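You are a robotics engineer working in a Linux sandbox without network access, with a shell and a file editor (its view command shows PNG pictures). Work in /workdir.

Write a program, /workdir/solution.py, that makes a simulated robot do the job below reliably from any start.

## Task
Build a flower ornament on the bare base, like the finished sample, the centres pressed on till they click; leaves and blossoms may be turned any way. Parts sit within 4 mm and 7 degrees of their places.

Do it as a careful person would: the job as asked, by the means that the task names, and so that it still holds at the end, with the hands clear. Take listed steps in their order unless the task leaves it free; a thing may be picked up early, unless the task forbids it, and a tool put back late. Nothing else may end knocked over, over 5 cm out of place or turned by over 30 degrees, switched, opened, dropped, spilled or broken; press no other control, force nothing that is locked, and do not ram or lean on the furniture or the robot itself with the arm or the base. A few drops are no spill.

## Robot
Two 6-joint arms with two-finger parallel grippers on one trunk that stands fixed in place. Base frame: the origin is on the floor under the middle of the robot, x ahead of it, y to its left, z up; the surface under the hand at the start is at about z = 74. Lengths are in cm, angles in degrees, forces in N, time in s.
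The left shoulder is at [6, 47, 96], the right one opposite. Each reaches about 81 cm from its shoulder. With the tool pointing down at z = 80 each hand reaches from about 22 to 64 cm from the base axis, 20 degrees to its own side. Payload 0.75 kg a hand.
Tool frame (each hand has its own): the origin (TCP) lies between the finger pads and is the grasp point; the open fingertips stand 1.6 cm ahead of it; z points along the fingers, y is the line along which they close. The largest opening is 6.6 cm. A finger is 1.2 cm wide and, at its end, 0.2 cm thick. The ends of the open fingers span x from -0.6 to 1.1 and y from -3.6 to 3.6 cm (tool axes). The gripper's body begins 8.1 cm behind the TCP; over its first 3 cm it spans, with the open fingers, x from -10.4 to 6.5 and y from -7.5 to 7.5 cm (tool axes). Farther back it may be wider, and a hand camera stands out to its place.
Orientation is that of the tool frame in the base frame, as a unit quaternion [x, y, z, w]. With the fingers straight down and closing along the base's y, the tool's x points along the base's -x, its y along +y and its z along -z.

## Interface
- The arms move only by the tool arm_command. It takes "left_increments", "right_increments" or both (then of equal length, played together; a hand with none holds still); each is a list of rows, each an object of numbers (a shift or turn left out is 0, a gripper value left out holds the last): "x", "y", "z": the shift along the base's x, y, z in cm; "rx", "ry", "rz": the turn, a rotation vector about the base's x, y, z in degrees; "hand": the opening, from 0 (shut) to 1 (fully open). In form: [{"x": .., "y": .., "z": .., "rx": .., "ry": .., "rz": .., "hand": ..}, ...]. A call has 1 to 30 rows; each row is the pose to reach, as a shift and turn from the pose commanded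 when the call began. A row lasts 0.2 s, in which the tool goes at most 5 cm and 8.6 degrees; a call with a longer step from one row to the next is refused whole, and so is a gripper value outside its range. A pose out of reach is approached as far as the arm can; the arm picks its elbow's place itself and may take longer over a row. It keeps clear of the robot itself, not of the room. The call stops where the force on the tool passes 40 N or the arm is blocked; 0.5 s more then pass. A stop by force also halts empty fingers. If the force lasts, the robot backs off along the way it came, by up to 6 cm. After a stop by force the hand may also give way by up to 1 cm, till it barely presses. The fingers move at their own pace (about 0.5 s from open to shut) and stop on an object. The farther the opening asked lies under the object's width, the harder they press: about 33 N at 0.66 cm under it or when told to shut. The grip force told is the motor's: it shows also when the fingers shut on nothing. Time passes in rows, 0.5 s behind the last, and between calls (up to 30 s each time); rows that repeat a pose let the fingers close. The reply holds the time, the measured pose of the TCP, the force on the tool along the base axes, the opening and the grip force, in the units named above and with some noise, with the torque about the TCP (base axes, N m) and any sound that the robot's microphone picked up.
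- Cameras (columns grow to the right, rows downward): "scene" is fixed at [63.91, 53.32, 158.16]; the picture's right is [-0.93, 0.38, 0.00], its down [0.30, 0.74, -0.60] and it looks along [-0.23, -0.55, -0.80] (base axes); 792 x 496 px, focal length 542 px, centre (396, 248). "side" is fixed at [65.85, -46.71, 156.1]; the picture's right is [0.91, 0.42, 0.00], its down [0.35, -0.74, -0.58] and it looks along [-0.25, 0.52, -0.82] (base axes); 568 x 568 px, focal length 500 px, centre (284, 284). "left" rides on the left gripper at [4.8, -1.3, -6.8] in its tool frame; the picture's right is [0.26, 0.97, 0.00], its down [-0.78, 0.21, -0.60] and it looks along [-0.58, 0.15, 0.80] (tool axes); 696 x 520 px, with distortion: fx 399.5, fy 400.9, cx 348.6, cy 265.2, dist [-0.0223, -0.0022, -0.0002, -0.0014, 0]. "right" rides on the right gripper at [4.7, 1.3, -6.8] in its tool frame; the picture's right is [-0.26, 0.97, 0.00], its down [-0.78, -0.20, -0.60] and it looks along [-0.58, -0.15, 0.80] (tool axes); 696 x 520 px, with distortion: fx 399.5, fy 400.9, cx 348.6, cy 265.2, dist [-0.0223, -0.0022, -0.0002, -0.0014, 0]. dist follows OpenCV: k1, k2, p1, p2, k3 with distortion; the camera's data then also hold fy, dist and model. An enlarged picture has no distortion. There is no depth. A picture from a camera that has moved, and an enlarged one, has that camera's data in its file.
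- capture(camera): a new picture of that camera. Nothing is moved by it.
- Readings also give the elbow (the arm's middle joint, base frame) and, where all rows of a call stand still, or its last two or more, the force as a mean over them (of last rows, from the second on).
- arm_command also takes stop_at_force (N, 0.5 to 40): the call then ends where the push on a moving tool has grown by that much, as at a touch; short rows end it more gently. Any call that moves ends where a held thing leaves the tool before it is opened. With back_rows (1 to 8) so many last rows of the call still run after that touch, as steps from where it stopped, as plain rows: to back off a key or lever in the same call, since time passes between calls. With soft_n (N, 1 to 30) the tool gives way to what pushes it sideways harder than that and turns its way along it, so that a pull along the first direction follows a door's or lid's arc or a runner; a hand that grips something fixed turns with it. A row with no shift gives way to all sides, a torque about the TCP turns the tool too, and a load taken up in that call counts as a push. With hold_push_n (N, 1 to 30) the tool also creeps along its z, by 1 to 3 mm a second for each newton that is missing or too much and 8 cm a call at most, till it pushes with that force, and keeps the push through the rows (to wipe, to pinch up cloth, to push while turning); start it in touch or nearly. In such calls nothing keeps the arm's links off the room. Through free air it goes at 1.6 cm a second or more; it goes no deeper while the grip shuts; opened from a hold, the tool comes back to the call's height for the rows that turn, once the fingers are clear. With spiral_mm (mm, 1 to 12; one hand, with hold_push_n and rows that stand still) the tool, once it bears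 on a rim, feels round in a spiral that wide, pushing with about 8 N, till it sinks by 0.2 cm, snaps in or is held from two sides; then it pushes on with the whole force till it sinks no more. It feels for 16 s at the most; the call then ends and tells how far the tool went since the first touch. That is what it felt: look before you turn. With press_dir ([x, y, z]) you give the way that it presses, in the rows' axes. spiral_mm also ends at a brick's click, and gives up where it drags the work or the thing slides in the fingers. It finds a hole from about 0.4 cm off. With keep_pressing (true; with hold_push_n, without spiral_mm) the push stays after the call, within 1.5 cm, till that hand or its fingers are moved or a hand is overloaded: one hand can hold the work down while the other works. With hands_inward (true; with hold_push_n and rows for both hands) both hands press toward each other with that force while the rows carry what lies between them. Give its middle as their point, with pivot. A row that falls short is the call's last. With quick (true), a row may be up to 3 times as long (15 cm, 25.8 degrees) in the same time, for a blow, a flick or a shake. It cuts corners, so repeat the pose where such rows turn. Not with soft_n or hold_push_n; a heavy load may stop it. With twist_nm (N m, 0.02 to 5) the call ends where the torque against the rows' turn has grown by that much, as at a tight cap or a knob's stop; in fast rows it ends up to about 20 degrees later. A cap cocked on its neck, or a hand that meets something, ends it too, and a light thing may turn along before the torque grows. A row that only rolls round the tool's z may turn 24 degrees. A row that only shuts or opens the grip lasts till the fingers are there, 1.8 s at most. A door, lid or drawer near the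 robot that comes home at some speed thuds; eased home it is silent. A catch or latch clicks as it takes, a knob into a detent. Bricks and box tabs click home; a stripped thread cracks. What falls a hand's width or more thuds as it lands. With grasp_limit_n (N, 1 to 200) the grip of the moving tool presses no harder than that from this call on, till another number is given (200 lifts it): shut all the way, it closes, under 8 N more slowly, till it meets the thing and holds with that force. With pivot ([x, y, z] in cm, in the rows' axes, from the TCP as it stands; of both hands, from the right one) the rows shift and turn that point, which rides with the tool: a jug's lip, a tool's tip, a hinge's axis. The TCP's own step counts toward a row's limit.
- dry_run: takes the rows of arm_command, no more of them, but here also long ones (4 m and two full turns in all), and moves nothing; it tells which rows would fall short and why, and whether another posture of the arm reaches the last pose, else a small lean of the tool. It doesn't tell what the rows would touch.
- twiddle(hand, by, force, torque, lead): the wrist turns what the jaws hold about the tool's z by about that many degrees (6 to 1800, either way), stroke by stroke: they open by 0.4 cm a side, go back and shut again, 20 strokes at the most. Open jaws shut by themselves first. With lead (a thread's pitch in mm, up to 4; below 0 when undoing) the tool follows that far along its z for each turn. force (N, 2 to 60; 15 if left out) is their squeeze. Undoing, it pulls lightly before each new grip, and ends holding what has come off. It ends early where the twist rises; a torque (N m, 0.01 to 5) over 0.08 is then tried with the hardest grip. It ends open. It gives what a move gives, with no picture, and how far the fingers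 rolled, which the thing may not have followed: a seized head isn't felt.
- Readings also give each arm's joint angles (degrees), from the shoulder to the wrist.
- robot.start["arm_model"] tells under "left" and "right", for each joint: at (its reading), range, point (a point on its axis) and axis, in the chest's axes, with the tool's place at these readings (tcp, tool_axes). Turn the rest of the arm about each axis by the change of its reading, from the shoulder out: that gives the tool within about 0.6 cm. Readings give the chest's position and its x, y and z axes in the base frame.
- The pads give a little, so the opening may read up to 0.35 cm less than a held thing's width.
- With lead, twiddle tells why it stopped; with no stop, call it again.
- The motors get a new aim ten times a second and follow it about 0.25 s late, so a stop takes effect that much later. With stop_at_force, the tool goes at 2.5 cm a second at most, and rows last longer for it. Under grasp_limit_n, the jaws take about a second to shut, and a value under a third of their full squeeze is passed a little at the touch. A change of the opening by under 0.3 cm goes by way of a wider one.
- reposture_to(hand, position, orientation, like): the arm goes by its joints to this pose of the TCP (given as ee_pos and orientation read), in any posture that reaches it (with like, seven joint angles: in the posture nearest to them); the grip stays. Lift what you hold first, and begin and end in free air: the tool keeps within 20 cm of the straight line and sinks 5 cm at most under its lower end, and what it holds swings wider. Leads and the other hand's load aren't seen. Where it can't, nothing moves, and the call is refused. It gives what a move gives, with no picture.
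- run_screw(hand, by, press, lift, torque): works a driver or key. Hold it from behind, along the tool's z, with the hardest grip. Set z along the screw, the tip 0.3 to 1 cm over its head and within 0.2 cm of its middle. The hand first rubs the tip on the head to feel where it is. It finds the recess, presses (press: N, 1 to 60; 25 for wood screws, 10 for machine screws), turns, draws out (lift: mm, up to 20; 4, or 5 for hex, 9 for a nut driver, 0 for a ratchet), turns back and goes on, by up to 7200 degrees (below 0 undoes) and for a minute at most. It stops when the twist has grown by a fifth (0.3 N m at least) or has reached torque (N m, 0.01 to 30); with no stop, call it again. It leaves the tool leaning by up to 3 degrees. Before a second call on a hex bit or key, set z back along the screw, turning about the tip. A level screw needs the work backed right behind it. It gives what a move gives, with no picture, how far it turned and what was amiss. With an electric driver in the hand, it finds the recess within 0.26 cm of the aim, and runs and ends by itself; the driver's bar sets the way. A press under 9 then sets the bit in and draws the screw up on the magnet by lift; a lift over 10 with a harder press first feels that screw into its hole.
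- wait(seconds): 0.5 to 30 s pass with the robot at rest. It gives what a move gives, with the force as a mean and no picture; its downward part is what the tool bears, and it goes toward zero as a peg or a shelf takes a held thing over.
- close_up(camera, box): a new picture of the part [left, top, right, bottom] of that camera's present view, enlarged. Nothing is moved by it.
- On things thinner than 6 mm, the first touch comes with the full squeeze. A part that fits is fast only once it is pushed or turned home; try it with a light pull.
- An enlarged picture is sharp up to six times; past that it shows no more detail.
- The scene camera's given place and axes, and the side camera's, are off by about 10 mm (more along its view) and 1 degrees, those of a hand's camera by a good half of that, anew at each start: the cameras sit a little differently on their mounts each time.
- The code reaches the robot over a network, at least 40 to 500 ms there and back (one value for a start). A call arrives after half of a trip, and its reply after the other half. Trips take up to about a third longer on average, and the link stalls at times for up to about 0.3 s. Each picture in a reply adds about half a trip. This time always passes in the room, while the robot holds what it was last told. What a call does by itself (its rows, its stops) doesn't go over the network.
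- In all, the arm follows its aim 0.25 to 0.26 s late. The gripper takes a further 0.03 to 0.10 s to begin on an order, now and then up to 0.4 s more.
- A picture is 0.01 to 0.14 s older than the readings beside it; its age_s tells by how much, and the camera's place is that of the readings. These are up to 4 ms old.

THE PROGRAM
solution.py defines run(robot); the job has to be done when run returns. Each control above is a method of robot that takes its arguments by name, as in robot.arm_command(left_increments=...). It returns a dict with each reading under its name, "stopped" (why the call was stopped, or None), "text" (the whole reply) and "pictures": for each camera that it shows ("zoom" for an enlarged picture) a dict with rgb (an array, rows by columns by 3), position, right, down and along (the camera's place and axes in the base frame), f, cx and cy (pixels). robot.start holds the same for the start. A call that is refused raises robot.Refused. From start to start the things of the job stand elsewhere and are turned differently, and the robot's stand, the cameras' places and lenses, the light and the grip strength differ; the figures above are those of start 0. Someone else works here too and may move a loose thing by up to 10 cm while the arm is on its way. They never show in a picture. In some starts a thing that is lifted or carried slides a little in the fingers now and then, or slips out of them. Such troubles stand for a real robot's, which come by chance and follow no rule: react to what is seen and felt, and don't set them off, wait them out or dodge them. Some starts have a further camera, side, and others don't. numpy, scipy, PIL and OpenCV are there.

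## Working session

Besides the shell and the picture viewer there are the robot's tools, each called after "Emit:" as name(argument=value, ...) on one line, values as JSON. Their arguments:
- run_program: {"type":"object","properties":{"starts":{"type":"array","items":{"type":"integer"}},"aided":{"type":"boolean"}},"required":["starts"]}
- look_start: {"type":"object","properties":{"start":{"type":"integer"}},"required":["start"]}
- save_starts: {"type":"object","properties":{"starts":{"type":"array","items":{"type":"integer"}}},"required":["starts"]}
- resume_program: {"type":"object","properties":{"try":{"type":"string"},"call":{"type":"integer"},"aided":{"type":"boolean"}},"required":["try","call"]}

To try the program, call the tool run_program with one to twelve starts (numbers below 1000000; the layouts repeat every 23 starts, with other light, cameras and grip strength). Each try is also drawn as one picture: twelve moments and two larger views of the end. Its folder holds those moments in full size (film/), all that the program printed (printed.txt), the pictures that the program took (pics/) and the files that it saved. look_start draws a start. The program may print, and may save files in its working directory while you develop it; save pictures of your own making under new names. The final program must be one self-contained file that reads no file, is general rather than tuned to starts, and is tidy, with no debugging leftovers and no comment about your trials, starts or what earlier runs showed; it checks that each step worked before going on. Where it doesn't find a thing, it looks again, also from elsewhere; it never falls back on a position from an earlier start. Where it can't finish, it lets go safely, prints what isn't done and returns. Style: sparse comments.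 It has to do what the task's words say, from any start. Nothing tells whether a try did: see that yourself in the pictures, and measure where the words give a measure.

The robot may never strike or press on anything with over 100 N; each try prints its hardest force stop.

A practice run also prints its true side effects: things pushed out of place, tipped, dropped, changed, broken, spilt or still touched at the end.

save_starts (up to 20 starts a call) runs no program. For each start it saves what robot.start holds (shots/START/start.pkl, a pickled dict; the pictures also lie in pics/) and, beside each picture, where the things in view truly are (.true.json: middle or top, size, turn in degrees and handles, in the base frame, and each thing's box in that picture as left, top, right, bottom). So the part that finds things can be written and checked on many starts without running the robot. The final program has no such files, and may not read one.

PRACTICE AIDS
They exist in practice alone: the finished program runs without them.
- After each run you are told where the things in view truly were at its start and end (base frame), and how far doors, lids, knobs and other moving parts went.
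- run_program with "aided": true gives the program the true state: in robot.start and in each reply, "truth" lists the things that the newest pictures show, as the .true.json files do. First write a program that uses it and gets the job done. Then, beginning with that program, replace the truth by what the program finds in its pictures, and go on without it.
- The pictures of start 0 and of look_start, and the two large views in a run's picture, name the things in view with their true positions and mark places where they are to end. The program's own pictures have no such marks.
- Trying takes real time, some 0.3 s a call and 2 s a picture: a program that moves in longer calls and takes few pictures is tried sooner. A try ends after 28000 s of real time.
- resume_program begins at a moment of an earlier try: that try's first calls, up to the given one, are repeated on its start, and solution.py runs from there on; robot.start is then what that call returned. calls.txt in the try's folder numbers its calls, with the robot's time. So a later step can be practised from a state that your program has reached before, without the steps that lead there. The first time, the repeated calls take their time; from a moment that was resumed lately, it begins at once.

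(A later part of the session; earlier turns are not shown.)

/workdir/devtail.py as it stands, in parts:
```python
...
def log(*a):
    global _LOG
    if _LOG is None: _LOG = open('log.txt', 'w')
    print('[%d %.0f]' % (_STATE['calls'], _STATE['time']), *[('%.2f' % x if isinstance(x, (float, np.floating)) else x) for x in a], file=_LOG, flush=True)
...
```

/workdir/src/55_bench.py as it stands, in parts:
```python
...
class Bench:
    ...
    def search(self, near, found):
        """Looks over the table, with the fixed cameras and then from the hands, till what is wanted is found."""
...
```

```bash
cd /workdir && cat src/70_handling.py; cat build.py; cat devtail.py 2>/dev/null | head -150; ls
```

```text
# ---------------------------------------------------------------- taking a part

def forget(bench, part, why):
    """Strikes out a part that is not where it was taken to be, and gives the failure to raise."""
    bench.parts.remove(part)
    bench.last_seen = part.T[:3, 3] * [1, 1, 0] + TABLE * UP
    for arm in bench.arms:
        arm.held = None if arm.held is part else arm.held
    return Failed(f"{part} {why}")


def locate(bench, arm, part, radius, earlier=()):
    """Fits a part that is not held to a new picture of the hand camera."""
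    view = bench.look(arm)
    if radius:
        scan(view, part, radius, (0, -12, 12) if PERIOD[part.kind] else (0,))
    matches = fit([(view, part)], (0.5, 0.3, 0.2, 0.12, 0.08, 0.05), earlier)
    share, length = agreement(view, part)
    log("  locate", part.kind, part.T[:3, 3], heading(part.T[:3, 0]), share, length, likelihood(view, part), "anchor", difference(arm.anchor.prior, arm.anchor.T)[:3])  #D
    show("locate", view, [part])  #D
    if share < 0.55 or length < 2 * part.shape.radius ** 0.5:
        raise forget(bench, part, "is not where it was")
    if part.kind == "centre" and radius and likelihood(view, part) < 0.6:
        bench.foreign.append((part.colour, part.T[:3, 3]))
        raise forget(bench, part, "is something else")
    view.cache.clear()
    return matches


def check_hold(bench, arm, play):
    """Measures how the held part sits in the fingers; it may have shifted by so many cm."""
    part, before = arm.held, arm.held.local
    if arm.opening < 0.4:
        raise forget(bench, part, "is not in the fingers")
    view = bench.look(arm)
    part.assume(before, doubt(play, (12 * play, 12 * play, 40 * play)))
    scan(view, part, 3 * play, np.arange(-60, 61, 10) * (1 if part.kind == "leaf" else 0.4) if PERIOD[part.kind] else (0,))
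    fit([(view, part)], (0.4, 0.25, 0.15, 0.08, 0.05))
    share, length = agreement(view, part)
    log("  hold", arm.opening, difference(before, part.local) * [1, 1, 1, 57, 57, 57], share, length)  #D
    show("hold", view, [part])  #D
    if share < 0.5:
        part.local = before
        raise Failed(f"{part} does not sit in the fingers as it should")


def take(bench, arm, part, hold, tilt):
    inside, width = grasp(part, hold, tilt)
    opening, planned = opening_for(width), part.T
    lookout = lookout_over(bench.room(arm, opening, [part], alone=True), planned @ inside)
    bench.make_way(arm, [lookout, arm.kin.solve(planned @ inside)])
    bench.travel(arm, lookout, opening)
    part.assume(part.local, doubt((0.8, 0.8, 0.06), (0.5, 0.5, 10)))
    matches = locate(bench, arm, part, 2.5)
    if flat(part.T[:3, 3] - planned[:3, 3]) > 1.5:
        raise Failed(f"{part} has shifted")

    def goal():
        return inverse(arm.bias) @ part.T @ inside

    arm.slide(shifted(goal(), 2.2 * UP), rest=2)
    locate(bench, arm, part, 0, matches)
    arm.settle(shifted(goal(), 1.6 * UP), PAD, 0.3, 1.0, tries=2)
    arm.slide(goal(), step=0.4)
    miss = arm.settle(goal(), PAD, 0.25, 0.15, tries=2)
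    log("  at part", miss)  #D
    arm.grip(0)
    log("  width", arm.opening, width)  #D
    local = inverse(arm.bias @ arm.T) @ part.T
    depth = BASE_TOP - FOOT if part.length else 0.0
    arm.held, part.parent, part.seat = part, arm.frame, None
    part.local = shifted(local, [0, inverse(inside)[1, 3] - local[1, 3], 0])
    arm.bodies()
    arm.slide(shifted(arm.T, (depth + 2.5) * UP), step=0.6)
    check_hold(bench, arm, 0.25)


# ---------------------------------------------------------------- lining a part up with its seat

def loosen(bodies):
    """Lets the next fit find anew how these parts lean on the base or on each other."""
    for body in bodies:
        if isinstance(body, Part):
            body.assume(body.local, doubt(0.04, (1.5, 1.5, 3)))


class Sighting:
    """Views of a held part and of its seat, fitted together."""

    def __init__(self, bench, arm, seat):
        self.bench, self.arm, self.seat, self.part = bench, arm, seat, arm.held
        self.matches, self.lines, self.eyes, self.stands = [], [], [], []
        self.fixed = {name: Body(camera.T, doubt(0.3, 0.05)) for name, camera in bench.fixed.items()}
        self.targets = own_bodies(bench, seat) + [bench.base] * (seat.on is bench.base)
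        self.part.assume(self.part.local, doubt(0.12, (1.5, 1.5, 3)))
        loosen(self.targets)

    @property
    def mouth(self):
        return apply(self.seat.T, self.seat.travel * UP)

    def frame(self):
        own = apply(self.part.T, self.part.shape.cloud)
        return np.vstack([own, self.mouth + corners(np.array([-3.5, -3.5, -5.5]), np.array([3.5, 3.5, 1]))])

    def promise(self, camera, blockers):
        """From 0 to 1, how much a camera at this pose would show of the part and the seat where they meet."""
        view = View(dict(rgb=np.zeros((300, 400, 0)), f=260, cx=200, cy=150), Body(camera), np.ones(3), blockers)
        view.camera.local = camera @ pose(R=swing(UP, apply(inverse(camera), self.mouth)))
        view.f = 12 * np.linalg.norm(camera[:3, 3] - self.mouth)
        lengths = []
        for bodies, around in (([self.part], self.part.T[:3, 3]), (self.targets, self.mouth)):
            points = np.vstack([outline(view, body, 3.0)[0] for body in bodies])
            lengths.append(0.25 * np.sum(np.linalg.norm(points - around, axis=1) < 3.4))
        return min(1.0, min(lengths) / 5)

    def look(self, eye):
        """Adds a view to the fit, if it shows both the part and the seat as they should be."""
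        view = self.bench.look(eye, None if eye is self.arm else self.frame())
        view.camera = self.fixed.get(eye, view.camera)
        held = Twin(self.part)
        movable = {b.origin: b.local for body in [held, view.camera] + self.targets for b in body.chain()}
        slack = (0.3, 0.2, 0.12, 0.08, 0.05) if eye in self.eyes else (0.8, 0.55, 0.35, 0.2, 0.12, 0.08, 0.05)
        matches = fit([(view, body) for body in [held] + self.targets], slack, self.matches)
        shares, lengths = np.transpose([agreement(view, body) for body in self.targets])
        part_seen, seat_seen = agreement(view, held)[0] > 0.45, shares @ lengths > max(2.5, 0.55 * lengths.sum())
        lower_end = np.prod(agreement(view, held, held.T[:3, 3]))
        show("sight", view, [held] + self.targets)  #D
        rep = (np.array(agreement(view, held)), lower_end, shares, lengths)  #D
        view.cache.clear()
        if part_seen and seat_seen:
            self.matches += matches
        else:
            for body, local in movable.items():
                body.local = local
        if part_seen and seat_seen and lower_end > 1.5:
            self.lines.append(unit(self.mouth - view.camera.T[:3, 3]))
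            self.eyes += [eye] * (eye not in self.eyes)
        log("  sight", getattr(eye, "hand", eye), *rep, part_seen and seat_seen, "off", self.offset(), "hand", difference(self.part.prior, self.part.local) * [1, 1, 1, 57, 57, 57], "lean", np.degrees(self.seat.T[:2, 2]))  #D

    @staticmethod
    def vagueness(lines):
        """How ill these lines of sight fix a level offset: 1 for two at right angles, more for worse."""
        lines = [line for i, line in enumerate(lines) if all(angle_between(line, other) > 8 for other in lines[:i])]
        grip = sum((np.eye(3) - np.outer(line, line) for line in lines), 0.01 * np.eye(3))
        return np.linalg.eigvalsh(np.linalg.inv(grip)[:2, :2])[-1]

    def watcher_posture(self):
        """Where the other hand's camera adds most to what has been seen."""
        bench, mouth, found = self.bench, self.mouth, []
        watcher = bench.other(self.arm)
        lowered = self.arm.kin.solve(shifted(self.arm.T, self.seat.T[:3, 3] - self.part.T[:3, 3]), self.arm.joints)
        room = bench.room(watcher, other_also_at=[q for q in [lowered] if q is not None])
        postures = [watcher.joints]
        for side, rise, far in itertools.product(range(-60, 61, 15), (14, 26, 38, 50), (22, 30, 40)):
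            azimuth = radial(watcher, mouth) + side
            place = mouth + far * (np.sin(np.radians(rise)) * UP - np.cos(np.radians(rise)) * toward(azimuth))
            R = tool_axes(azimuth - 0.3 * side, 66 - rise)
            postures.append(watcher.kin.solve(pose(place - R @ watcher.mount[:3, 3], R)))
        for joints in postures:
            comfort = ease(watcher.kin, joints, 0)
            if comfort > NEVER:
                camera = watcher.kin.forward(joints) @ watcher.mount
                seen, far = in_sight(camera, np.array([mouth, self.part.T[:3, 3]]))
                line = unit(mouth - camera[:3, 3])
                new = all(angle_between(line, mouth - stand) > 10 for stand in self.stands)
                if new and seen.all() and camera[2, 3] > TABLE + 12 and room.clearance(joints) > 2.5:
                    gain = np.log(self.vagueness(self.lines + [line])) if self.lines else 0.0
                    found.append((0.5 * comfort - gain - far[0] / 60 - 0.4 * np.abs(joints - watcher.joints).max(), joints, camera))
        blockers = [b for b in bench.blockers() if b.parent is not watcher.frame and b.shape is not LINK]
        found = sorted(found, key=lambda way: -way[0])[:25]
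        found = [(value + 2.5 * self.promise(camera, blockers), joints) for value, joints, camera in found]
        for _, joints in sorted(found, key=lambda way: -way[0])[:4]:
            if room.route(watcher.joints, joints) is not None:
                return joints

    def gather(self):
        """Looks till the part's offset from its seat is known in both level directions."""
        bench, watcher = self.bench, self.bench.other(self.arm)
        self.look(self.arm)
        for name, camera in self.fixed.items():
            if self.promise(camera.T, bench.blockers()) > 0.7:
                self.look(name)
        for _ in range(3):
            joints = self.watcher_posture() if self.vagueness(self.lines) > 2.5 else None
            if joints is None:
                break
            if np.abs(joints - watcher.joints).max() > 0.01:
                bench.travel(watcher, joints)
            self.stands.append((watcher.T @ watcher.mount)[:3, 3])
            self.look(watcher)
        if not self.lines:
            raise Failed(f"{self.part} could not be seen against its seat")

    def again(self):
        for eye in self.eyes:
            self.look(eye)

    def offset(self):
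        """Where the part is now, in the seat's frame."""
        self.arm.bodies()
        return apply(inverse(self.seat.T), self.part.T[:3, 3])


# ---------------------------------------------------------------- putting a part on

class Insertion(Sighting):
    """Brings a held part down on its seat at a given turn, learning how far from its aim the arm lands."""

    def __init__(self, bench, arm, seat, yaw):
        super().__init__(bench, arm, seat)
        self.yaw, self.trim, self.gain = yaw, np.zeros(3), 0.85

    def goal(self, height):
        """The tool's pose, by the readings, that holds the part in line with its seat and so far over it."""
        return inverse(self.arm.bias) @ self.seat.T @ pose(height * UP, yawed(self.yaw)) @ inverse(self.part.local)

    def dip(self, top, bottom, rise=True, aside=np.zeros(3)):
        """Gives the height over the seat that the part comes down to."""
        goal, end = shifted(self.goal(bottom), aside), self.part.local[:3, 3]
        self.arm.descend(shifted(goal, self.trim), top - bottom, rise)
        miss = (apply(goal, end) - apply(self.arm.T, end)) * [1, 1, bottom > self.seat.rim]
        self.trim, self.gain = np.clip(self.trim + self.gain * miss, -0.7, 0.7), 0.5
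        log("  dip", bottom - self.seat.rim, self.offset() - self.seat.rim * UP, "trim", self.trim, self.arm.force)  #D
        return self.offset()[2]

    def enter(self):
        """Dips the part, more and more to the sides, till it goes in over the rim."""
        rim, over = self.seat.rim, self.seat.travel + 0.65
        self.dip(over + 0.9, over)
        self.again()
        self.dip(over + 0.6, rim + 0.5)
        for attempt in range(9):
            if attempt % 3 == 2:
                self.dip(rim + 1.4, rim + 0.6)
                self.again()
            if self.dip(rim + 0.8, rim - 0.6, aside=0.025 * attempt * (attempt > 2) * toward(137 * attempt)) < rim - 0.3:
                return True
        return False

    def lower(self):
        """Slides the part down in short goes, so that it is not forced where it sticks; gives the height that is left."""
        height = self.offset()[2]
        for _ in range(6):
            before, height = height, self.dip(height, max(-0.25, height - 1.2), rise=False)
            if height < 0.15 or height > before - 0.1:
                break
        return height

    def click(self):
        """Presses a centre home, taking a new grip if it slides in the fingers."""
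        arm = self.arm
        for forces in ((7, 11, 15, 20), (15, 20, 25, 30)):
            if arm.press(forces, "snap"):
                return True
            arm.grip(opening_for(arm.opening))
            arm.settle(self.goal(0.15), PAD, 0.15, 0.1)
            arm.grip(0)
        return False

    def straighten(self):
        """Brings the stem under the held part upright."""
        stem = self.seat.host
        if stem is not self.bench.base:
            stem.local = stem.seat.local @ pose(R=yawed(heading(stem.local[:3, 0])))
            way = (self.seat.T[:3, 3] - apply(self.seat.T, self.offset())) * [1, 1, 0]
            left = self.arm.settle(shifted(self.arm.T, way), self.part.local[:3, 3], 0.22, 0.4, tries=3)
            log("  straighten", way, left)  #D


def release(bench, arm, seat):
    part = arm.held
    arm.bodies()
    T = part.T
    arm.grip(opening_for(arm.opening + 0.1))
    arm.held, part.parent, part.score = None, seat.host, 1.0
    yaw = heading((inverse(seat.T) @ T)[:3, 0])
    part.local = seat.local @ pose(R=yawed(yaw)) if seat.on else pose([*T[:2, 3], TABLE], yawed(heading(T[:3, 0])))
    arm.slide(shifted(arm.T, (seat.travel + 2) * UP), step=0.6)


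def inspect(bench, eyes, part, seat):
    """Checks in new pictures that a part, let go, sits on its seat."""
    bodies = list(dict.fromkeys([part] + own_bodies(bench, seat)))
    loosen(bodies)
    seated = part.local
    part.assume(seated, doubt((0.05, 0.05, 0.3), (2, 2, 6)))
    views = [bench.look(eye, apply(seat.T, corners(np.array([-4, -4, -5]), np.array([4, 4, 2 + (part.length or 0)])))) for eye in eyes]
    for view in views:
        view.camera = view.camera if view.camera.parent else Body(view.camera.T, doubt(0.3, 0.05))
    fit([(view, body) for view in views for body in bodies + [bench.base] * (seat.on is bench.base)], (0.5, 0.3, 0.2, 0.12, 0.08, 0.05))
    (share, length), height = mean_agreement(views, part), difference(seated, part.local)[2]
    log("  inspect", share, length, height, "lean", np.degrees(part.T[:2, 2]), np.degrees(seat.T[:2, 2]), [agreement(view, part) for view in views])  #D
    for view in views: show("inspect", view, bodies)  #D
    if share < 0.3 and length > 3:
        raise forget(bench, part, "did not stay on its seat")
    part.local = shifted(part.local, -height * UP)
    return height < 0.35


def put(bench, arm, seat):
    part = arm.held
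    for attempt in range(3):
        room = bench.room(arm, opening_for(arm.opening), [part] + own_bodies(bench, seat), alone=True)
        value, yaw = placement(room, inverse(part.local), seat)
        if value < NEVER:
            raise Failed(f"{part} can't be put on as it is held")
        seated = seat.T @ pose(R=yawed(yaw)) @ inverse(part.local)
        above = arm.kin.solve(shifted(seated, (seat.travel + 1.6) * UP))
        bench.make_way(arm, [above, arm.kin.solve(seated)])
        bench.travel(arm, above)
        check_hold(bench, arm, 0.15)
        if seat.on is None:
            arm.descend(seat.T @ pose(-0.2 * UP, yawed(yaw)) @ inverse(part.local), 1.8, rise=False)
            return release(bench, arm, seat)
        insertion = Insertion(bench, arm, seat, yaw)
        insertion.gather()
        arm.heard = ""
        if insertion.enter() and insertion.lower() < seat.rim - 0.4:
            if seat.kind == "centre" and not insertion.click():
                print(f"no click was heard from {seat}")
            insertion.straighten()
            release(bench, arm, seat)
            return inspect(bench, list(dict.fromkeys([arm] + insertion.eyes[-1:])), part, seat)
        arm.slide(insertion.goal(seat.travel + 1.6), step=0.6)
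    raise Failed(f"{part} did not go on")
import glob,sys,re
src=''.join(open(f).read() for f in sorted(glob.glob('/workdir/src/*.py')))
if len(sys.argv)>1 and sys.argv[1]=='final':
    src=''.join(l for l in src.splitlines(True) if not l.rstrip().endswith('#D'))
else:
    for f in sys.argv[1:]: src+=open(f).read()
    src+=open('/workdir/devtail.py').read()
compile(src,'solution.py','exec')
open('/workdir/solution.py','w').write(src); print(len(src.splitlines()),'lines')


# ---- development only
import pickle, time, traceback
np.set_printoptions(precision=2, suppress=True, linewidth=200)
_LOG = None
_STATE = dict(calls=0, time=0.0, pic=0)
def log(*a):
    global _LOG
    if _LOG is None: _LOG = open('log.txt', 'w')
    print('[%d %.0f]' % (_STATE['calls'], _STATE['time']), *[('%.2f' % x if isinstance(x, (float, np.floating)) else x) for x in a], file=_LOG, flush=True)
def draw(view, bodies, scale=1):
    im = np.clip(view.picture['rgb'] * view.gain * 255, 0, 255).astype(np.uint8)[..., ::-1].copy()
    if scale != 1: im = cv2.resize(im, None, fx=scale, fy=scale, interpolation=cv2.INTER_CUBIC)
    for b in bodies:
        P, uv, n, h = outline(view, b, 5.0)
        for u, k in zip(uv, h): cv2.circle(im, tuple(np.round(((u + .5) * scale - .5) * 16).astype(int).tolist()), 13, (0, 255, 255) if k else (255, 255, 0), -1, cv2.LINE_AA, 4)
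    return im
def show(tag, view, bodies):
    import os
    os.makedirs('dbg', exist_ok=True)
    _STATE['pic'] += 1
    cv2.imwrite('dbg/%04d_%03d_%s.jpg' % (_STATE['calls'], _STATE['pic'], tag), draw(view, bodies), [1, 88])
class Recorder:
    def __init__(self, robot):
        self._r, self.start, self.Refused = robot, robot.start, robot.Refused
        self._f = open('rec.pkl', 'wb'); pickle.dump(robot.start, self._f)
    def __getattr__(self, name):
        def call(**kw):
            r = getattr(self._r, name)(**kw)
            _STATE['calls'] += 1; _STATE['time'] = r.get('time', _STATE['time']); _STATE['last'] = r
            if r.get('truth'): _STATE['truth'] = r['truth']
            slim = dict(r, pictures={k: dict(p, rgb=None) for k, p in r.get('pictures', {}).items()})
            pickle.dump((name, kw, slim), self._f); self._f.flush()
            return r
        return call
_run = run
def run(robot):
    t = time.process_time()
    try: _run(Recorder(robot))
    except Exception: log(traceback.format_exc()); print(traceback.format_exc()[-600:])
    log('cpu', time.process_time() - t)
build.py
cal007.pkl
dbg
dev.py
devtail.py
ed.py
mont.py
old
pics
runs
shots
solution.py
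src
start0
t1.py
t10.py
t11.py
t12.py
t13.py
t2.py
t3.py
t4.py
t5.py
t6.py
t7.py
t8.py
t9.py
v
x1.py
x2.py
x3.py
x4.py
x5.py
```

```bash
cd /workdir && ls runs | tail -15; cat dev.py; cat mont.py; ls runs/020_start9 runs/020_start9/film; grep -nE "MOVE|FAILED|NO WAY|!|width|hold|at part|locate" runs/020_start9/log.txt | sed -n '/\[4[0-9][0-9] /,$p' | cut -c1-200 | head -60
```

```text
018_start3
019_start0
019_start12
019_start3
019_start5
020_start0
020_start1
020_start10
020_start2
020_start3
020_start4
020_start5
020_start6
020_start8
020_start9
import glob,json,pickle,sys,os
exec(''.join(open(f).read() for f in sorted(glob.glob('/workdir/src/*.py'))))
if 'run' not in globals(): run=None
exec(open('/workdir/devtail.py').read())
_LOG=sys.stdout
from mont import mont
def truth(s):
    T={}
    for k in (s%23,s%23+23):
      for f in glob.glob(f'/workdir/shots/{k}/pics/*.true.json'):
        for t in json.load(open(f))['things']: T[(t['name'],tuple(t['centre']))]=t
    return list(T.values())
def tbase(s):
    t=[t for t in truth(s) if 'base' in t['name']][0]; return pose(t['centre'][:2]+[74],yawed(t['yaw']))
def u8(im): return np.clip(im*255,0,255).astype(np.uint8)[...,::-1].copy()
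def records(d):
    f=open(d+'/rec.pkl','rb'); S=pickle.load(f); L=[]
    while True:
        try: L.append(pickle.load(f))
        except Exception: return S,L
class Replay:
    """Gives back the recorded replies of a run, in order; skips pictures that are not asked for."""
    class Refused(Exception): pass
    def __init__(self,d):
        self.d=d; self.start,self.L=records(d); self.i=0
        F=sorted(glob.glob(d+'/pics/*_zoom.png'),key=lambda f:int(os.path.basename(f).split('_')[0]))
        self.files=dict(zip([i for i,l in enumerate(self.L) if l[0]=='close_up'],F))
    def reply(self,i):
        r=self.L[i][2]; _STATE['calls']=i+1; _STATE['time']=r.get('time',_STATE['time'])
        if r.get('truth'): _STATE['truth']=r['truth']
        return dict(r,pictures={c:dict(p,rgb=cv2.imread(self.files[i])[...,::-1].copy()) for c,p in r['pictures'].items()})
    def __getattr__(self,name):
        def call(**kw):
            while self.L[self.i][0]!=name or self.L[self.i][1].get('camera')!=kw.get('camera'):
                assert self.L[self.i][0]=='close_up',(self.i,self.L[self.i][0],name)
                self.i+=1
            self.i+=1
            return self.reply(self.i-1)
        return call
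class Mock:
    class Refused(Exception): pass
    def __init__(self,s): self.start=pickle.load(open(f'/workdir/shots/{s}/start.pkl','rb'))
def plot(series,w=620,h=400,title=''):
    im=np.full((h,w,3),255,np.uint8); Y=np.concatenate([np.ravel(s) for s in series]); lo,hi=Y.min()-1e-6,Y.max()+1e-6; cols=[(0,0,0),(0,0,220),(0,160,0),(220,0,0),(0,180,220),(200,0,200),(180,180,0),(120,120,120)]
    st=10**np.floor(np.log10((hi-lo)/2))
    for g in np.arange(np.ceil(lo/st)*st,hi,st):
        y=int(h-10-(g-lo)/(hi-lo)*(h-30)); cv2.line(im,(0,y),(w,y),(225,225,225)); cv2.putText(im,'%g'%round(g,4),(2,y),0,.35,(0,0,0))
    for s,c in zip(series,cols):
        p=np.column_stack([np.linspace(30,w-5,len(s)),h-10-(np.array(s)-lo)/(hi-lo)*(h-30)]).astype(np.int32); cv2.polylines(im,[p],False,c,1,cv2.LINE_AA)
        for u in p: cv2.circle(im,tuple(u.tolist()),2,c,-1)
    cv2.putText(im,title,(60,14),0,.5,(0,0,0)); return im
def quiet():
    global _LOG,show
    _LOG=open('/dev/null','w'); show=lambda *a:None
import sys,cv2,numpy as np
def mont(files,out,cols=3,w=640,labels=None):
    ims=[]
    for i,f in enumerate(files):
        im=cv2.imread(f) if isinstance(f,str) else f
        if im is None: continue
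        s=w/im.shape[1]; im=cv2.resize(im,None,fx=s,fy=s,interpolation=cv2.INTER_AREA if s<1 else cv2.INTER_CUBIC)
        lab=labels[i] if labels else (f[-34:] if isinstance(f,str) else str(i))
        cv2.putText(im,lab,(4,14),0,0.45,(0,0,0),3);cv2.putText(im,lab,(4,14),0,0.45,(0,255,255),1)
        ims.append(im)
    h=max(i.shape[0] for i in ims)
    ims=[cv2.copyMakeBorder(i,0,h-i.shape[0],0,w-i.shape[1],0) for i in ims]
    while len(ims)%cols: ims.append(np.zeros_like(ims[0]))
    cv2.imwrite(out,np.vstack([np.hstack(ims[i:i+cols]) for i in range(0,len(ims),cols)]))
if __name__=='__main__':
    mont(sys.argv[4:],sys.argv[1],int(sys.argv[2]),int(sys.argv[3]))
runs/020_start9:
calls.txt
dbg
film
film.png
log.txt
pics
printed.txt
rec.pkl
solution.py

runs/020_start9/film:
00_0s.png
01_36s.png
02_66s.png
03_120s.png
04_155s.png
05_223s.png
06_279s.png
07_388s.png
08_481s.png
09_669s.png
10_783s.png
11_912s.png
443:[410 614] MOVE the yellow centre [54.82 19.89 73.97] -0.01 left (312, 0.0, 0.0) 26 to the centre on the 11.6 cm stem
444:[412 620]   locate centre [54.75 19.84 73.96] 1.58 1.00 6.50 1.00 anchor [-0.03  0.01 -0.06]
445:[414 624]   locate centre [54.71 19.87 73.96] 1.50 1.00 6.60 0.87 anchor [-0.03  0.01 -0.04]
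446:[416 627]   at part [-0.01 -0.07 -0.07]
447:[417 628]   width 1.81 1.88
448:[419 631]   hold 1.81 [-0.04  0.03 -0.   -0.48 -0.49 -0.1 ] 1.00 4.57
449:[421 634]   hold 1.81 [-0.01  0.01  0.01 -0.24 -0.25  0.12] 0.98 4.56
458:[430 646]   ! left None heard: snap 1.81
462:[436 653] MOVE the green leaf [33.65  7.68 74.02] -3.73 right (90, 0.0, -2.5) 26 to [37. -9. 74.]
463:[438 669]   locate leaf [33.81  7.45 74.02] 2.03 0.77 16.59 0.77 anchor [0.01 0.01 0.08]
464:[440 672]   locate leaf [33.82  7.51 74.02] 2.20 0.72 16.65 0.72 anchor [-0.01  0.02  0.02]
465:[443 677]   at part [ 0.04 -0.01 -0.03]
466:[444 678]   width 0.00 5.69
467:[445 681] FAILED the green leaf is not in the fingers
470:[449 688] MOVE the green leaf [33.82  8.64 74.  ] -3.78 right (77, 0.0, -2.5) 26 to [37. -9. 74.]
471:[451 704]   locate leaf [33.96  8.42 74.01] 13.20 0.78 16.30 0.78 anchor [0.03 0.01 0.11]
472:[453 707]   locate leaf [33.97  8.47 74.  ] 13.17 0.76 16.53 0.76 anchor [-0.    0.01  0.03]
473:[456 712]   at part [0.15 0.09 0.09]
474:[457 714]   width 0.00 5.55
475:[458 716] FAILED the green leaf is not in the fingers
482:[461 720] MOVE the green leaf [34.55 11.05 74.01] -4.87 left (270, 0.0, -2.5) 19 to [30.  2. 74.]
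483:[463 733]   locate leaf [34.44 11.27 74.02] 77.31 0.94 12.20 0.94 anchor [ 0.03 -0.02  0.14]
484:[465 736]   locate leaf [34.46 11.26 74.02] 77.51 0.92 13.04 0.92 anchor [ 0.03 -0.02  0.13]
485:[468 742]   at part [ 0.18 -0.15  0.22]
486:[469 744]   width 5.66 5.69
487:[471 746]   hold 5.66 [-0.02 -0.05 -0.06 -1.17 -0.13 -0.6 ] 0.98 14.99
488:[473 748]   hold 5.66 [-0.    0.01 -0.    0.06  0.22 -0.21] 1.00 14.99
489:[476 755] MOVE the 13.6 cm stem [45.84 13.58 74.79] -0.96 right (72, 0.0, 0.0) 55 to the 13.6 cm stem
490:[479 764]   locate stem [44.66 14.05 74.8 ] -0.57 0.00 13.22 0.00 anchor [ 0.03 -0.12  0.01]
491:[479 764] FAILED the 13.6 cm stem is not where it was
495:[491 778] NO WAY the 13.6 cm stem []
499:[504 797] NO WAY the 15.6 cm stem []
503:[517 815] NO WAY the 9.6 cm stem []
507:[530 834] NO WAY the 13.6 cm stem []
508:[543 852] NO WAY the 15.6 cm stem []
512:[556 870] NO WAY the 9.6 cm stem []
513:[569 888] NO WAY the 13.6 cm stem []
517:[582 906] NO WAY the 15.6 cm stem []
```

```bash
cd /workdir && for s in 4 10; do echo == $s; grep -nE "MOVE|FAILED|NO WAY|!|width|hold|at part|locate|part the" runs/020_start$s/log.txt | cut -c1-170 | grep -B8 -A1 -E "FAILED|NO WAY" | head -70; done
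```

```text
== 4
158:[60 104]   hold 3.53 [ 0.    0.01 -0.    0.08 -0.11  0.04] 0.99 13.24
168:[73 123] MOVE the orange heart [27.66 -3.68 73.99] -0.07 right (90, 0.64, -0.0) 19 to the orange heart
169:[76 134]   locate heart [27.82 -3.6  73.99] -171.40 0.98 16.69 0.98 anchor [ 0.   -0.02  0.02]
170:[78 137]   locate heart [27.84 -3.61 73.99] -171.51 0.98 16.73 0.98 anchor [-0.   -0.02  0.01]
171:[80 141]   at part [ 0.22 -0.05  0.05]
172:[81 143]   width 4.24 4.33
173:[83 145]   hold 4.24 [-0.03  0.02  0.04  0.26 -1.75 -0.09] 0.98 14.39
174:[85 150]   hold 4.24 [ 0.06  0.01 -0.25 -8.53 -1.17 -2.45] 0.46 13.12
175:[85 150] FAILED the orange heart does not sit in the fingers as it should
178:[94 170] MOVE the orange heart [29.11  0.32 74.  ] -0.04 right (90, 0.64, -0.0) 19 to the orange heart
179:[96 177]   locate heart [28.93  0.39 74.  ] -119.82 0.98 16.75 0.98 anchor [-0.01  0.    0.02]
180:[98 180]   locate heart [28.96  0.39 74.  ] -119.82 0.98 16.84 0.98 anchor [-0.01  0.    0.01]
181:[99 183]   at part [-0.02  0.17 -0.02]
182:[100 185]   width 4.25 4.33
183:[102 187]   hold 4.25 [-0.04 -0.   -0.02  0.12 -0.29 -0.38] 0.98 14.69
184:[104 191]   hold 4.25 [ 0.07  0.02 -0.29 -8.44 -1.05 -2.09] 0.44 13.56
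185:[104 191] FAILED the orange heart does not sit in the fingers as it should
188:[112 207] MOVE the orange heart [29.34  0.44 74.01] -0.04 right (90, 0.64, -0.0) 19 to the orange heart
--
213:[155 295]   locate stem [41.01 17.98 74.83] 7.86 1.00 15.42 0.80 anchor [-0.05  0.02 -0.03]
214:[157 298]   locate stem [40.99 18.05 74.82] 6.34 0.97 15.50 0.78 anchor [-0.08  0.02 -0.07]
215:[160 304]   at part [ 0.09 -0.04 -0.14]
216:[161 305]   width 1.05 1.17
217:[163 308]   hold 1.05 [ 0.08 -0.03 -0.02  0.76 -0.04  0.62] 0.87 12.09
218:[165 314]   hold 1.05 [ 0.01  0.02 -0.05 -0.51  0.06 -0.12] 0.87 11.95
232:[181 336] MOVE the green leaf [ 53.95 -25.27  73.96] -0.11 right (0, 0.0, -0.0) 26 to the leaf on the 9.6 cm stem
233:[183 340]   locate leaf [ 53.95 -25.27  73.96] 56.15 0.00 0.00 0.00 anchor [0. 0. 0.]
234:[183 340] FAILED the green leaf is not where it was
236:[186 350] MOVE the green leaf [ 53.96 -25.53  74.01] -0.11 right (0, 0.0, -0.0) 26 to the leaf on the 9.6 cm stem
--
452:[503 929]   hold 1.05 [-0.01 -0.   -0.07  0.32 -0.13  0.35] 0.88 12.56
475:[531 986]   hold 1.06 [-0.02 -0.03  0.04 -0.02 -0.02  0.47] 0.88 12.60
497:[556 1037]   hold 1.06 [-0.01 -0.01 -0.01  0.28 -0.19  0.33] 0.87 12.80
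509:[571 1057] MOVE the green leaf [35.58 11.87 73.97] -2.36 left (27, 0.0, -0.5951020408163266) 37 to the leaf on the 15.6 cm stem
510:[574 1068]   locate leaf [35.43 11.69 73.98] 4.39 0.80 13.65 0.80 anchor [0.01 0.01 0.05]
511:[576 1072]   locate leaf [35.43 11.69 73.98] 4.55 0.79 14.60 0.79 anchor [-0.    0.01  0.03]
512:[577 1075]   at part [ 0.08  0.03 -0.05]
513:[578 1076]   width 0.01 2.80
514:[579 1078] FAILED the green leaf is not in the fingers
516:[581 1082] MOVE the green leaf [37.77 13.29 74.05] -2.74 left (50, 0.0, -2.0408163265306123) 37 to the leaf on the 15.6 cm stem
517:[583 1088]   locate leaf [38.01 13.04 74.05] 30.29 0.94 14.92 0.94 anchor [-0.    0.03  0.02]
518:[585 1091]   locate leaf [38.04 13.1  74.04] 29.94 0.84 15.74 0.84 anchor [-0.05  0.03 -0.04]
519:[588 1096]   at part [-0.07  0.07  0.02]
520:[589 1097]   width 0.01 4.38
521:[590 1099] FAILED the green leaf is not in the fingers
525:[644 1192] NO WAY the leaf on the 15.6 cm stem [array([38.69, 15.52, 74.01])]
526:[644 1192] NO WAY the leaf on the 15.6 cm stem [array([38.69, 15.52, 74.01])]
527:[644 1192] NO WAY the leaf on the 15.6 cm stem [array([38.69, 15.52, 74.01])]
== 10
251:[220 393]   hold 1.06 [ 0.04 -0.02 -0.01 -0.14 -0.27  2.02] 0.94 12.80
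262:[233 409] MOVE the green leaf [37.06 13.8  74.  ] -0.01 left (0, 0.0, -0.0) 26 to the leaf on the 11.6 cm stem
263:[235 416]   locate leaf [36.98 13.84 74.  ] 59.30 1.00 14.51 1.00 anchor [-0.02 -0.01 -0.04]
264:[237 419]   locate leaf [36.96 13.85 74.  ] 59.35 1.00 13.45 1.00 anchor [-0.02 -0.01 -0.05]
265:[239 423]   at part [-0.1   0.01 -0.13]
266:[240 424]   width 2.22 2.30
267:[242 426]   hold 2.22 [ 0.04 -0.02  0.02  0.48 -1.19  0.08] 0.97 12.26
268:[243 429]   ! left stopped in row 10 (left hand): the held thing left the tool; the commanded pose is now the measured one stopped in row 10 (left hand): the held thi
269:[243 429] FAILED the left arm was stopped: stopped in row 10 (left hand): the held thing left the tool; the commanded pose is now the measured one
276:[297 508] MOVE the green leaf [33.07  8.58 73.96] -0.18 left (0, 0.0, -0.0) 19 to the leaf on the 11.6 cm stem
--
412:[490 846]   ! left None heard: snap 1.74
416:[495 850] MOVE the 15.6 cm stem [41.25 23.47 74.84] -0.00 left (192, 0.0, 0.0) 38 to the 15.6 cm stem
417:[497 857]   locate stem [41.53 23.74 74.84] 4.39 1.00 18.34 0.59 anchor [-0.02  0.02  0.03]
418:[499 861]   locate stem [41.45 23.74 74.84] 1.12 0.99 12.50 0.40 anchor [-0.05  0.02 -0.02]
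419:[501 865]   at part [-0.11 -0.02 -0.06]
420:[502 866]   width 1.08 1.17
421:[504 869]   hold 1.08 [-0.06  0.01 -0.01 -0.19  0.56 -0.32] 0.70 12.72
422:[506 875]   hold 1.08 [-0.    0.03 -0.26  0.22 -0.24  0.42] 0.95 12.59
442:[575 978] NO WAY the leaf on the 15.6 cm stem []
450:[626 1049] NO WAY the leaf on the 15.6 cm stem []
458:[677 1120] NO WAY the leaf on the 15.6 cm stem []
```

```bash
cd /workdir && ls runs/020_start4/dbg | grep -E "^05(7|8|9)" ; ls runs/020_start9/dbg | grep -E "^04(3[6-9]|[4-7])"; ls runs/020_start4/pics | tail -5; cat runs/020_start4/printed.txt | tail; sed -n 570,592p runs/020_start4/calls.txt | cut -c1-160
```

```text
0571_195_inspect.jpg
0571_196_inspect.jpg
0574_197_locate.jpg
0576_198_locate.jpg
0583_199_locate.jpg
0585_200_locate.jpg
0436_139_inspect.jpg
0436_140_inspect.jpg
0438_141_locate.jpg
0440_142_locate.jpg
0451_143_locate.jpg
0453_144_locate.jpg
0463_145_locate.jpg
0465_146_locate.jpg
0471_147_hold.jpg
0473_148_hold.jpg
0479_149_locate.jpg
693_zoom.png
696_zoom.json
696_zoom.png
698_zoom.json
698_zoom.png
Trying again: the orange heart does not sit in the fingers as it should.
Trying again: the orange heart does not sit in the fingers as it should.
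Trying again: the green leaf is not where it was.
Trying again: the green leaf is not in the fingers.
Trying again: the green leaf is not in the fingers.
Not done: the leaf on the 15.6 cm stem, the blossom on the 15.6 cm stem, the centre on the 15.6 cm stem.
570 1057.4 s close_up
571 1057.8 s close_up
572 1062.7 s arm_command
573 1068.3 s arm_command
574 1068.6 s close_up
575 1071.7 s arm_command
576 1071.9 s close_up
577 1074.7 s arm_command
578 1075.8 s arm_command
579 1078.1 s arm_command
580 1082.2 s arm_command
581 1082.5 s close_up
582 1087.5 s arm_command
583 1087.7 s close_up
584 1090.8 s arm_command
585 1091.1 s close_up
586 1093.6 s arm_command
587 1094.8 s arm_command
588 1095.9 s arm_command
589 1097.0 s arm_command
590 1099.4 s arm_command
591 1104.0 s arm_command
592 1104.2 s close_up
```

```bash
cd /workdir && python3 mont.py v/a.jpg 3 620 runs/020_start4/dbg/0574_197_locate.jpg runs/020_start4/dbg/0576_198_locate.jpg runs/020_start4/dbg/0585_200_locate.jpg runs/020_start9/dbg/0440_142_locate.jpg runs/020_start9/dbg/0453_144_locate.jpg runs/020_start9/dbg/0465_146_locate.jpg
```

```text
(no output)
```

View /workdir/v/a.jpg

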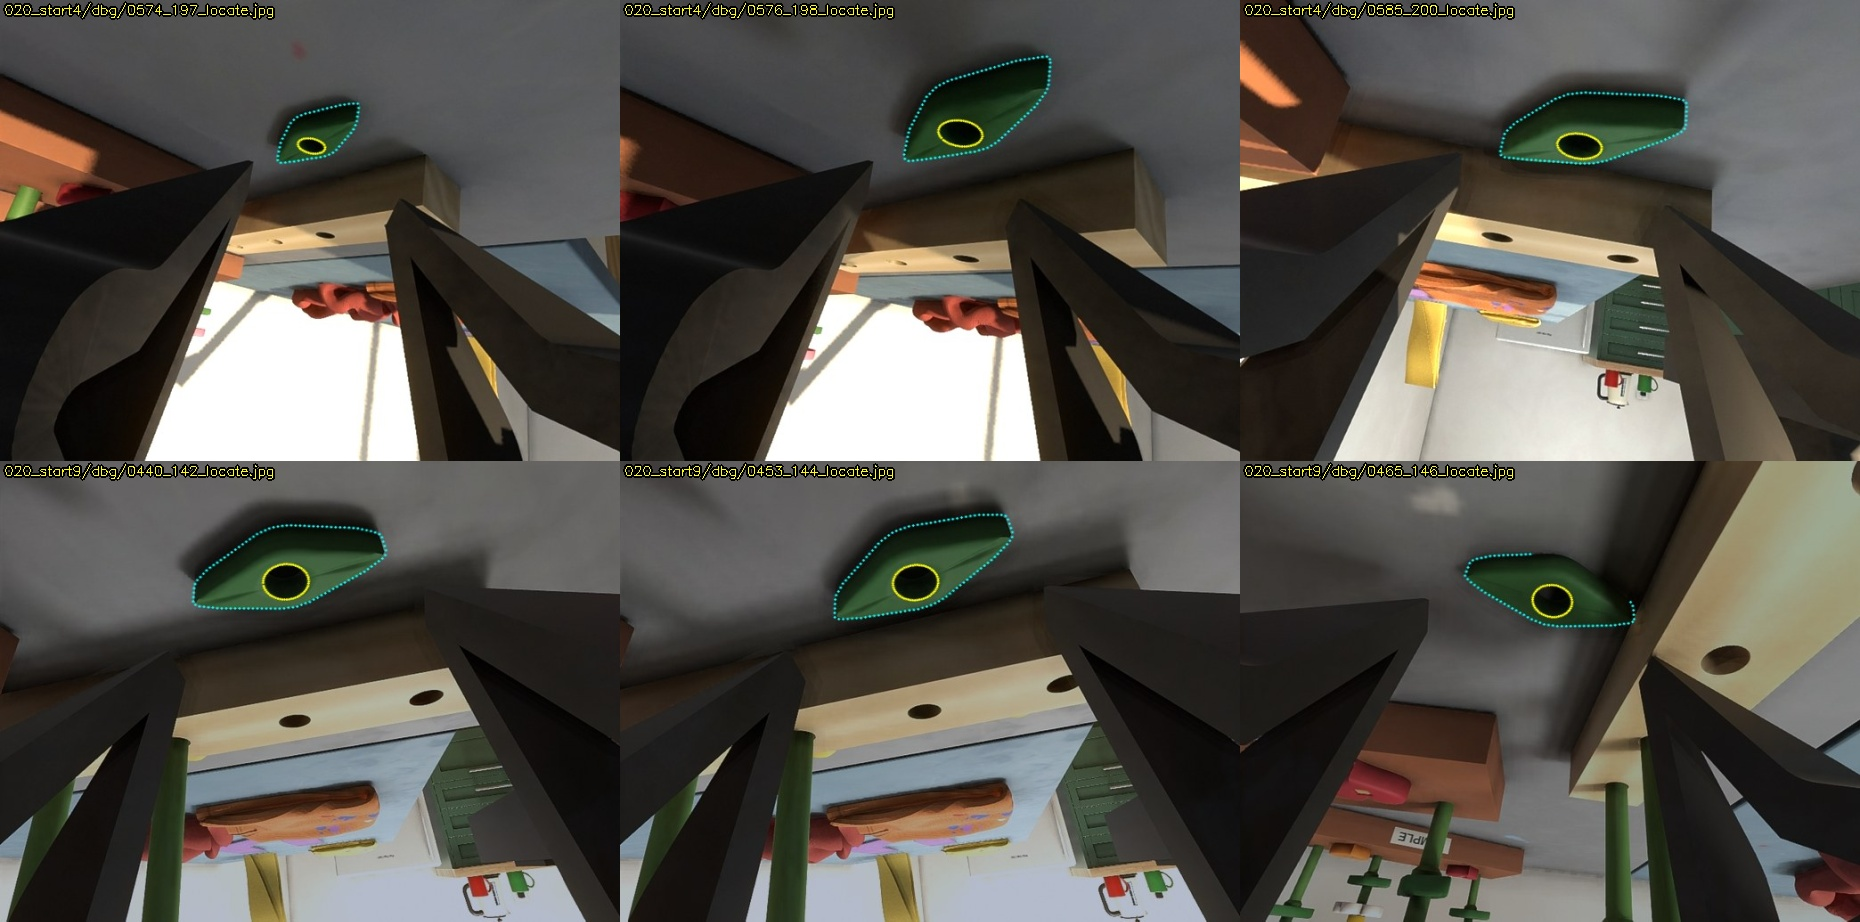

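```bash
cd /workdir && python3 - <<'E'
import glob,re,collections
R=collections.defaultdict(list)
for f in sorted(glob.glob('runs/01[5-9]*/log.txt')+glob.glob('runs/02*/log.txt')):
    L=open(f).read().splitlines()
    for i,l in enumerate(L):
        m=re.search(r'MOVE the (\w+ leaf|\w+ heart|\w+ blossom).*(left|right) \(([-\d.]+), ([-\d.]+), ([-\d.e]+)\) (\d+)',l)
        if not m: continue
        for k in range(i+1,min(i+9,len(L))):
            if 'MOVE' in L[k] or 'FAILED' in L[k]: break
            w=re.search(r'width ([\d.]+) ([\d.]+)',L[k])
            if w:
                kind=m.group(1).split()[1]; a=float(m.group(3))
                key=(kind,abs((a+90)%180-90) if kind=='leaf' else a if kind=='heart' else 0)
                h=re.search(r'hold [\d.]+ \[(.*?)\]',L[k+1]) if k+1<len(L) else None
                R[key].append((f[5:-8],int(m.group(6)),float(w.group(1)),float(w.group(2)),h.group(1).split() if h else None)); break
for k in sorted(R):
    v=R[k]; print(k,len(v),'fail',sum(x[2]<0.4 for x in v))
    if k[0]=='leaf' and k[1]>0 or any(x[2]<0.4 for x in v):
        for x in v:
            if k[1]>0 or x[2]<0.4: print('   ',x)
E
```

```text
('blossom', 0) 37 fail 0
('heart', -138.0) 1 fail 0
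('heart', -90.0) 5 fail 0
('heart', 42.0) 1 fail 0
('heart', 90.0) 15 fail 0
('heart', 138.0) 8 fail 0
('leaf', 0.0) 30 fail 0
('leaf', 14.0) 5 fail 0
    ('020_start0', 32, 2.22, 2.32, ['0.03', '-0.13', '-0.01', '-0.33', '-0.12', '-0.37'])
    ('020_start2', 32, 2.23, 2.32, ['0.06', '0.05', '0.1', '-0.06', '-0.35', '-0.37'])
    ('020_start3', 42, 2.23, 2.32, ['-0.04', '-0.04', '0.07', '-0.6', '-0.3', '-0.22'])
    ('020_start4', 32, 2.25, 2.32, ['0.12', '0.05', '-0.17', '-2.4', '13.37', '-2.17'])
    ('020_start6', 32, 2.26, 2.32, ['-0.1', '-0.05', '0.07', '-0.15', '-0.12', '0.56'])
('leaf', 27.0) 8 fail 2
    ('020_start0', 32, 2.27, 2.8, ['0.16', '-0.04', '-0.', '-0.11', '0.06', '9.7'])
    ('020_start1', 32, 2.22, 2.8, ['0.38', '-0.23', '-0.06', '3.03', '17.95', '-10.89'])
    ('020_start10', 42, 2.32, 2.8, ['0.1', '0.01', '0.02', '0.72', '-0.26', '0.72'])
    ('020_start2', 37, 2.27, 2.8, ['-0.11', '0.02', '0.04', '1.04', '-0.28', '-9.16'])
    ('020_start4', 37, 0.01, 2.8, None)
    ('020_start5', 48, 2.25, 2.8, ['0.16', '-0.01', '-0.', '0.14', '0.05', '13.75'])
    ('020_start6', 32, 0.03, 2.8, None)
    ('020_start6', 48, 2.23, 2.8, ['-0.14', '0.05', '0.02', '-0.86', '-0.97', '-11.56'])
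('leaf', 50.0) 1 fail 1
    ('020_start4', 37, 0.01, 4.38, None)
('leaf', 77.0) 1 fail 1
    ('020_start9', 26, 0.0, 5.55, None)
('leaf', 90.0) 2 fail 1
    ('020_start9', 26, 0.0, 5.69, None)
    ('020_start9', 19, 5.66, 5.69, ['-0.02', '-0.05', '-0.06', '-1.17', '-0.13', '-0.6'])
```

```bash
cd /workdir && grep -nE "MOVE|FAILED|NO WAY|part the|spot centre" runs/020_start1/log.txt | cut -c1-150 | head -90
```

```text
72:[44 69]   spot centre yellow [68.32 23.23] 0.38 8.77 0.00
85:[44 69]   spot centre yellow [68.02 23.3 ] 0.39 8.59 0.00
91:[44 69]   spot centre yellow [ 47.08 -36.12] -0.24 6.82 0.00
92:[44 69]   spot centre yellow [ 45.78 -36.66] -0.18 6.87 0.00
100:[44 69]   spot centre yellow [ 71.43 -27.84] -0.11 5.68 0.00
102:[44 69]   spot centre yellow [ 47.95 -35.42] 0.03 7.02 0.00
103:[44 69]   spot centre yellow [ 46.47 -36.6 ] 0.87 7.15 0.00
104:[44 69]   spot centre yellow [ 45.5  -37.77] -4.37 7.17 0.00
107:[44 69]   spot centre yellow [48.7  38.31] -2.71 9.81 0.00
108:[44 69]   spot centre yellow [68.2  23.01] -0.46 7.55 0.00
113:[44 69]   spot centre yellow [22.37 18.07] -2.27 15.46 1.00
114:[44 69]   spot centre yellow [48.64 36.51] -0.31 7.56 0.00
115:[44 69]   spot centre yellow [68.02 22.99] 0.50 7.72 0.00
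126:[44 69]   spot centre yellow [68.06 22.81] 0.31 7.07 0.00
129:[44 69]   spot centre yellow [ 57.4  -32.89] 8.85 10.78 0.42
130:[44 69]   spot centre yellow [ 57.4  -28.07] -5.01 10.70 0.47
131:[44 69]   spot centre yellow [ 57.87 -23.53] -9.77 10.62 0.03
135:[44 69]   spot centre yellow [37.29 38.88] -0.31 9.36 0.00
136:[44 69]   spot centre yellow [48.56 38.29] 0.66 7.55 0.00
139:[44 69]   spot centre yellow [37.24 38.82] 0.49 11.06 0.68
140:[44 69]   spot centre yellow [48.39 38.3 ] -0.41 8.81 0.00
141:[44 69]   spot centre yellow [37.29 38.87] 2.03 10.59 0.63
142:[45 69]   spot centre yellow [37.37 39.26] 1.64 37.26 1.00
146:[46 69]   spot centre yellow [ 57.73 -22.77] 4.83 15.39 0.57
147:[46 69]   spot centre yellow [68.35 23.42] 0.20 19.44 0.58
148:[46 69]   spot centre yellow [ 57.92 -23.39] 5.63 15.25 0.00
149:[46 69]   spot centre yellow [68.38 23.36] 0.22 19.25 0.58
153:[47 69]   spot centre yellow [ 58.02 -23.79] -4.58 16.60 0.68
154:[47 69]   spot centre yellow [68.4  22.89] -0.37 11.85 0.00
160:[50 69]   spot centre yellow [48.74 38.66] 0.22 17.80 0.78
161:[50 69]   spot centre yellow [68.36 23.4 ] 0.22 15.46 0.55
162:[50 69]   spot centre yellow [48.75 38.62] 2.70 17.60 0.76
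165:[51 69]   spot centre yellow [68.42 22.87] -0.03 14.67 0.00
167:[52 69]   spot centre yellow [48.73 38.65] 2.18 15.64 0.76
171:[54 69]   spot centre yellow [ 57.74 -32.69] 8.20 17.21 0.16
172:[54 69]   spot centre yellow [ 57.75 -22.79] 3.51 18.02 0.57
173:[54 69]   spot centre yellow [ 57.72 -27.63] 2.39 17.60 0.57
174:[54 69]   spot centre yellow [ 50.55 -46.09] -0.12 16.45 0.41
175:[54 69]   spot centre yellow [ 49.6  -38.84] 0.07 16.87 0.26
176:[54 69]   spot centre yellow [ 49.59 -38.49] -0.21 16.93 0.32
177:[54 69]   spot centre yellow [ 50.   -43.35] 0.16 16.58 0.25
178:[54 69]   spot centre yellow [ 47.42 -34.37] -0.56 17.26 0.30
180:[55 69]   spot centre yellow [ 58.01 -23.77] -7.19 12.61 0.76
181:[55 69]   spot centre yellow [ 57.99 -28.71] 10.91 13.23 0.78
184:[56 69]   spot centre yellow [ 50.33 -44.72] -1.13 17.07 0.31
185:[56 69]   spot centre yellow [ 49.5  -38.82] 0.09 17.53 0.41
186:[56 69]   spot centre yellow [ 51.64 -37.62] 0.39 17.46 0.38
187:[56 69]   spot centre yellow [ 50.   -43.36] 0.55 17.21 0.28
188:[56 69]   spot centre yellow [ 47.29 -34.25] 0.07 17.91 0.25
189:[56 69]   spot centre yellow [ 51.02 -36.22] 0.68 17.82 0.26
190:[56 69]   spot centre yellow [ 45.84 -36.6 ] 0.55 17.85 0.35
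191:[56 69]   spot centre yellow [ 49.53 -39.03] -0.28 17.36 0.44
197:[61 95]   spot centre yellow [68.08 23.04] -0.32 8.59 0.00
202:[65 101]   spot centre yellow [ 57.85 -33.32] 2.50 7.04 0.00
203:[65 101]   spot centre yellow [ 57.8  -28.47] 7.17 7.42 0.00
204:[65 101]   spot centre yellow [ 50.75 -45.11] 0.29 6.39 0.23
205:[65 101]   spot centre yellow [ 47.48 -34.47] 0.48 7.13 0.19
207:[67 105]   spot centre yellow [48.67 38.31] -0.73 12.08 0.00
212:[72 116]   spot centre yellow [ 57.41 -32.58] -3.24 7.52 0.44
218:[76 122]   spot centre yellow [ 49.01 -39.06] 0.23 6.79 0.16
221:[78 126]   spot centre yellow [ 57.8  -33.28] 12.02 10.86 0.00
222:[78 126]   spot centre yellow [ 57.42 -28.1 ] -7.18 10.76 0.48
224:[83 136]   spot centre yellow [ 57.79 -33.1 ] -0.92 10.59 0.00
225:[86 144]   spot centre yellow [48.72 38.29] -0.25 7.63 0.00
228:[88 147]   spot centre yellow [ 50.09 -38.16] 0.30 11.30 0.19
229:[88 147]   spot centre yellow [ 46.82 -36.26] 0.59 12.28 0.00
230:[88 147]   spot centre yellow [ 47.38 -34.58] -0.79 11.94 0.06
231:[88 147]   spot centre yellow [ 50.06 -35.33] -0.38 11.57 0.00
232:[88 147]   spot centre yellow [ 51.7  -39.43] 0.18 11.01 0.34
233:[88 147]   spot centre yellow [ 49.93 -38.14] -0.37 11.66 0.18
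237:[95 160]   spot centre yellow [68.38 23.38] 0.81 31.91 0.60
238:[96 160]   spot centre yellow [68.46 22.9 ] -0.97 30.90 0.00
239:[97 160]   spot centre yellow [48.71 38.68] 0.01 36.71 0.82
240:[98 160]   spot centre yellow [ 57.9  -23.31] 2.90 25.20 0.00
241:[99 160]   spot centre yellow [ 58.03 -23.8 ] 3.22 43.68 0.41
242:[100 160]   spot centre yellow [ 57.74 -27.78] 2.27 24.62 0.51
243:[101 160]   spot centre yellow [ 58.   -28.69] -3.93 45.80 0.61
244:[101 160] part the 15.6 cm stem [43.69 31.62] -3.12 0.96
245:[101 160] part the 11.6 cm stem [32.88 31.33] -0.89 0.96
246:[101 160] part the 9.6 cm stem [38.35 31.45] 1.70 0.92
247:[101 160] part the 13.6 cm stem [49.16 31.82] 4.22 0.84
248:[101 160] part the orange heart [35.46  4.39] -26.36 1.00
249:[101 160] part the green leaf [63.91  9.47] 11.12 0.81
250:[101 160] part the green leaf [39.97 21.7 ] 15.15 1.00
251:[101 160] part the green leaf [37.65 14.25] 63.92 1.00
252:[101 160] part the purple blossom [ 44.57 -17.54] 24.74 0.80
253:[101 160] part the red heart [27.1  -4.89] -4.21 1.00
254:[101 160] part the green leaf [33.05 -7.77] 67.98 1.00
255:[101 160] part the pink blossom [30.21 20.34] -22.29 0.98
256:[101 160] part the yellow centre [22.37 18.07] -2.27 1.00
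```

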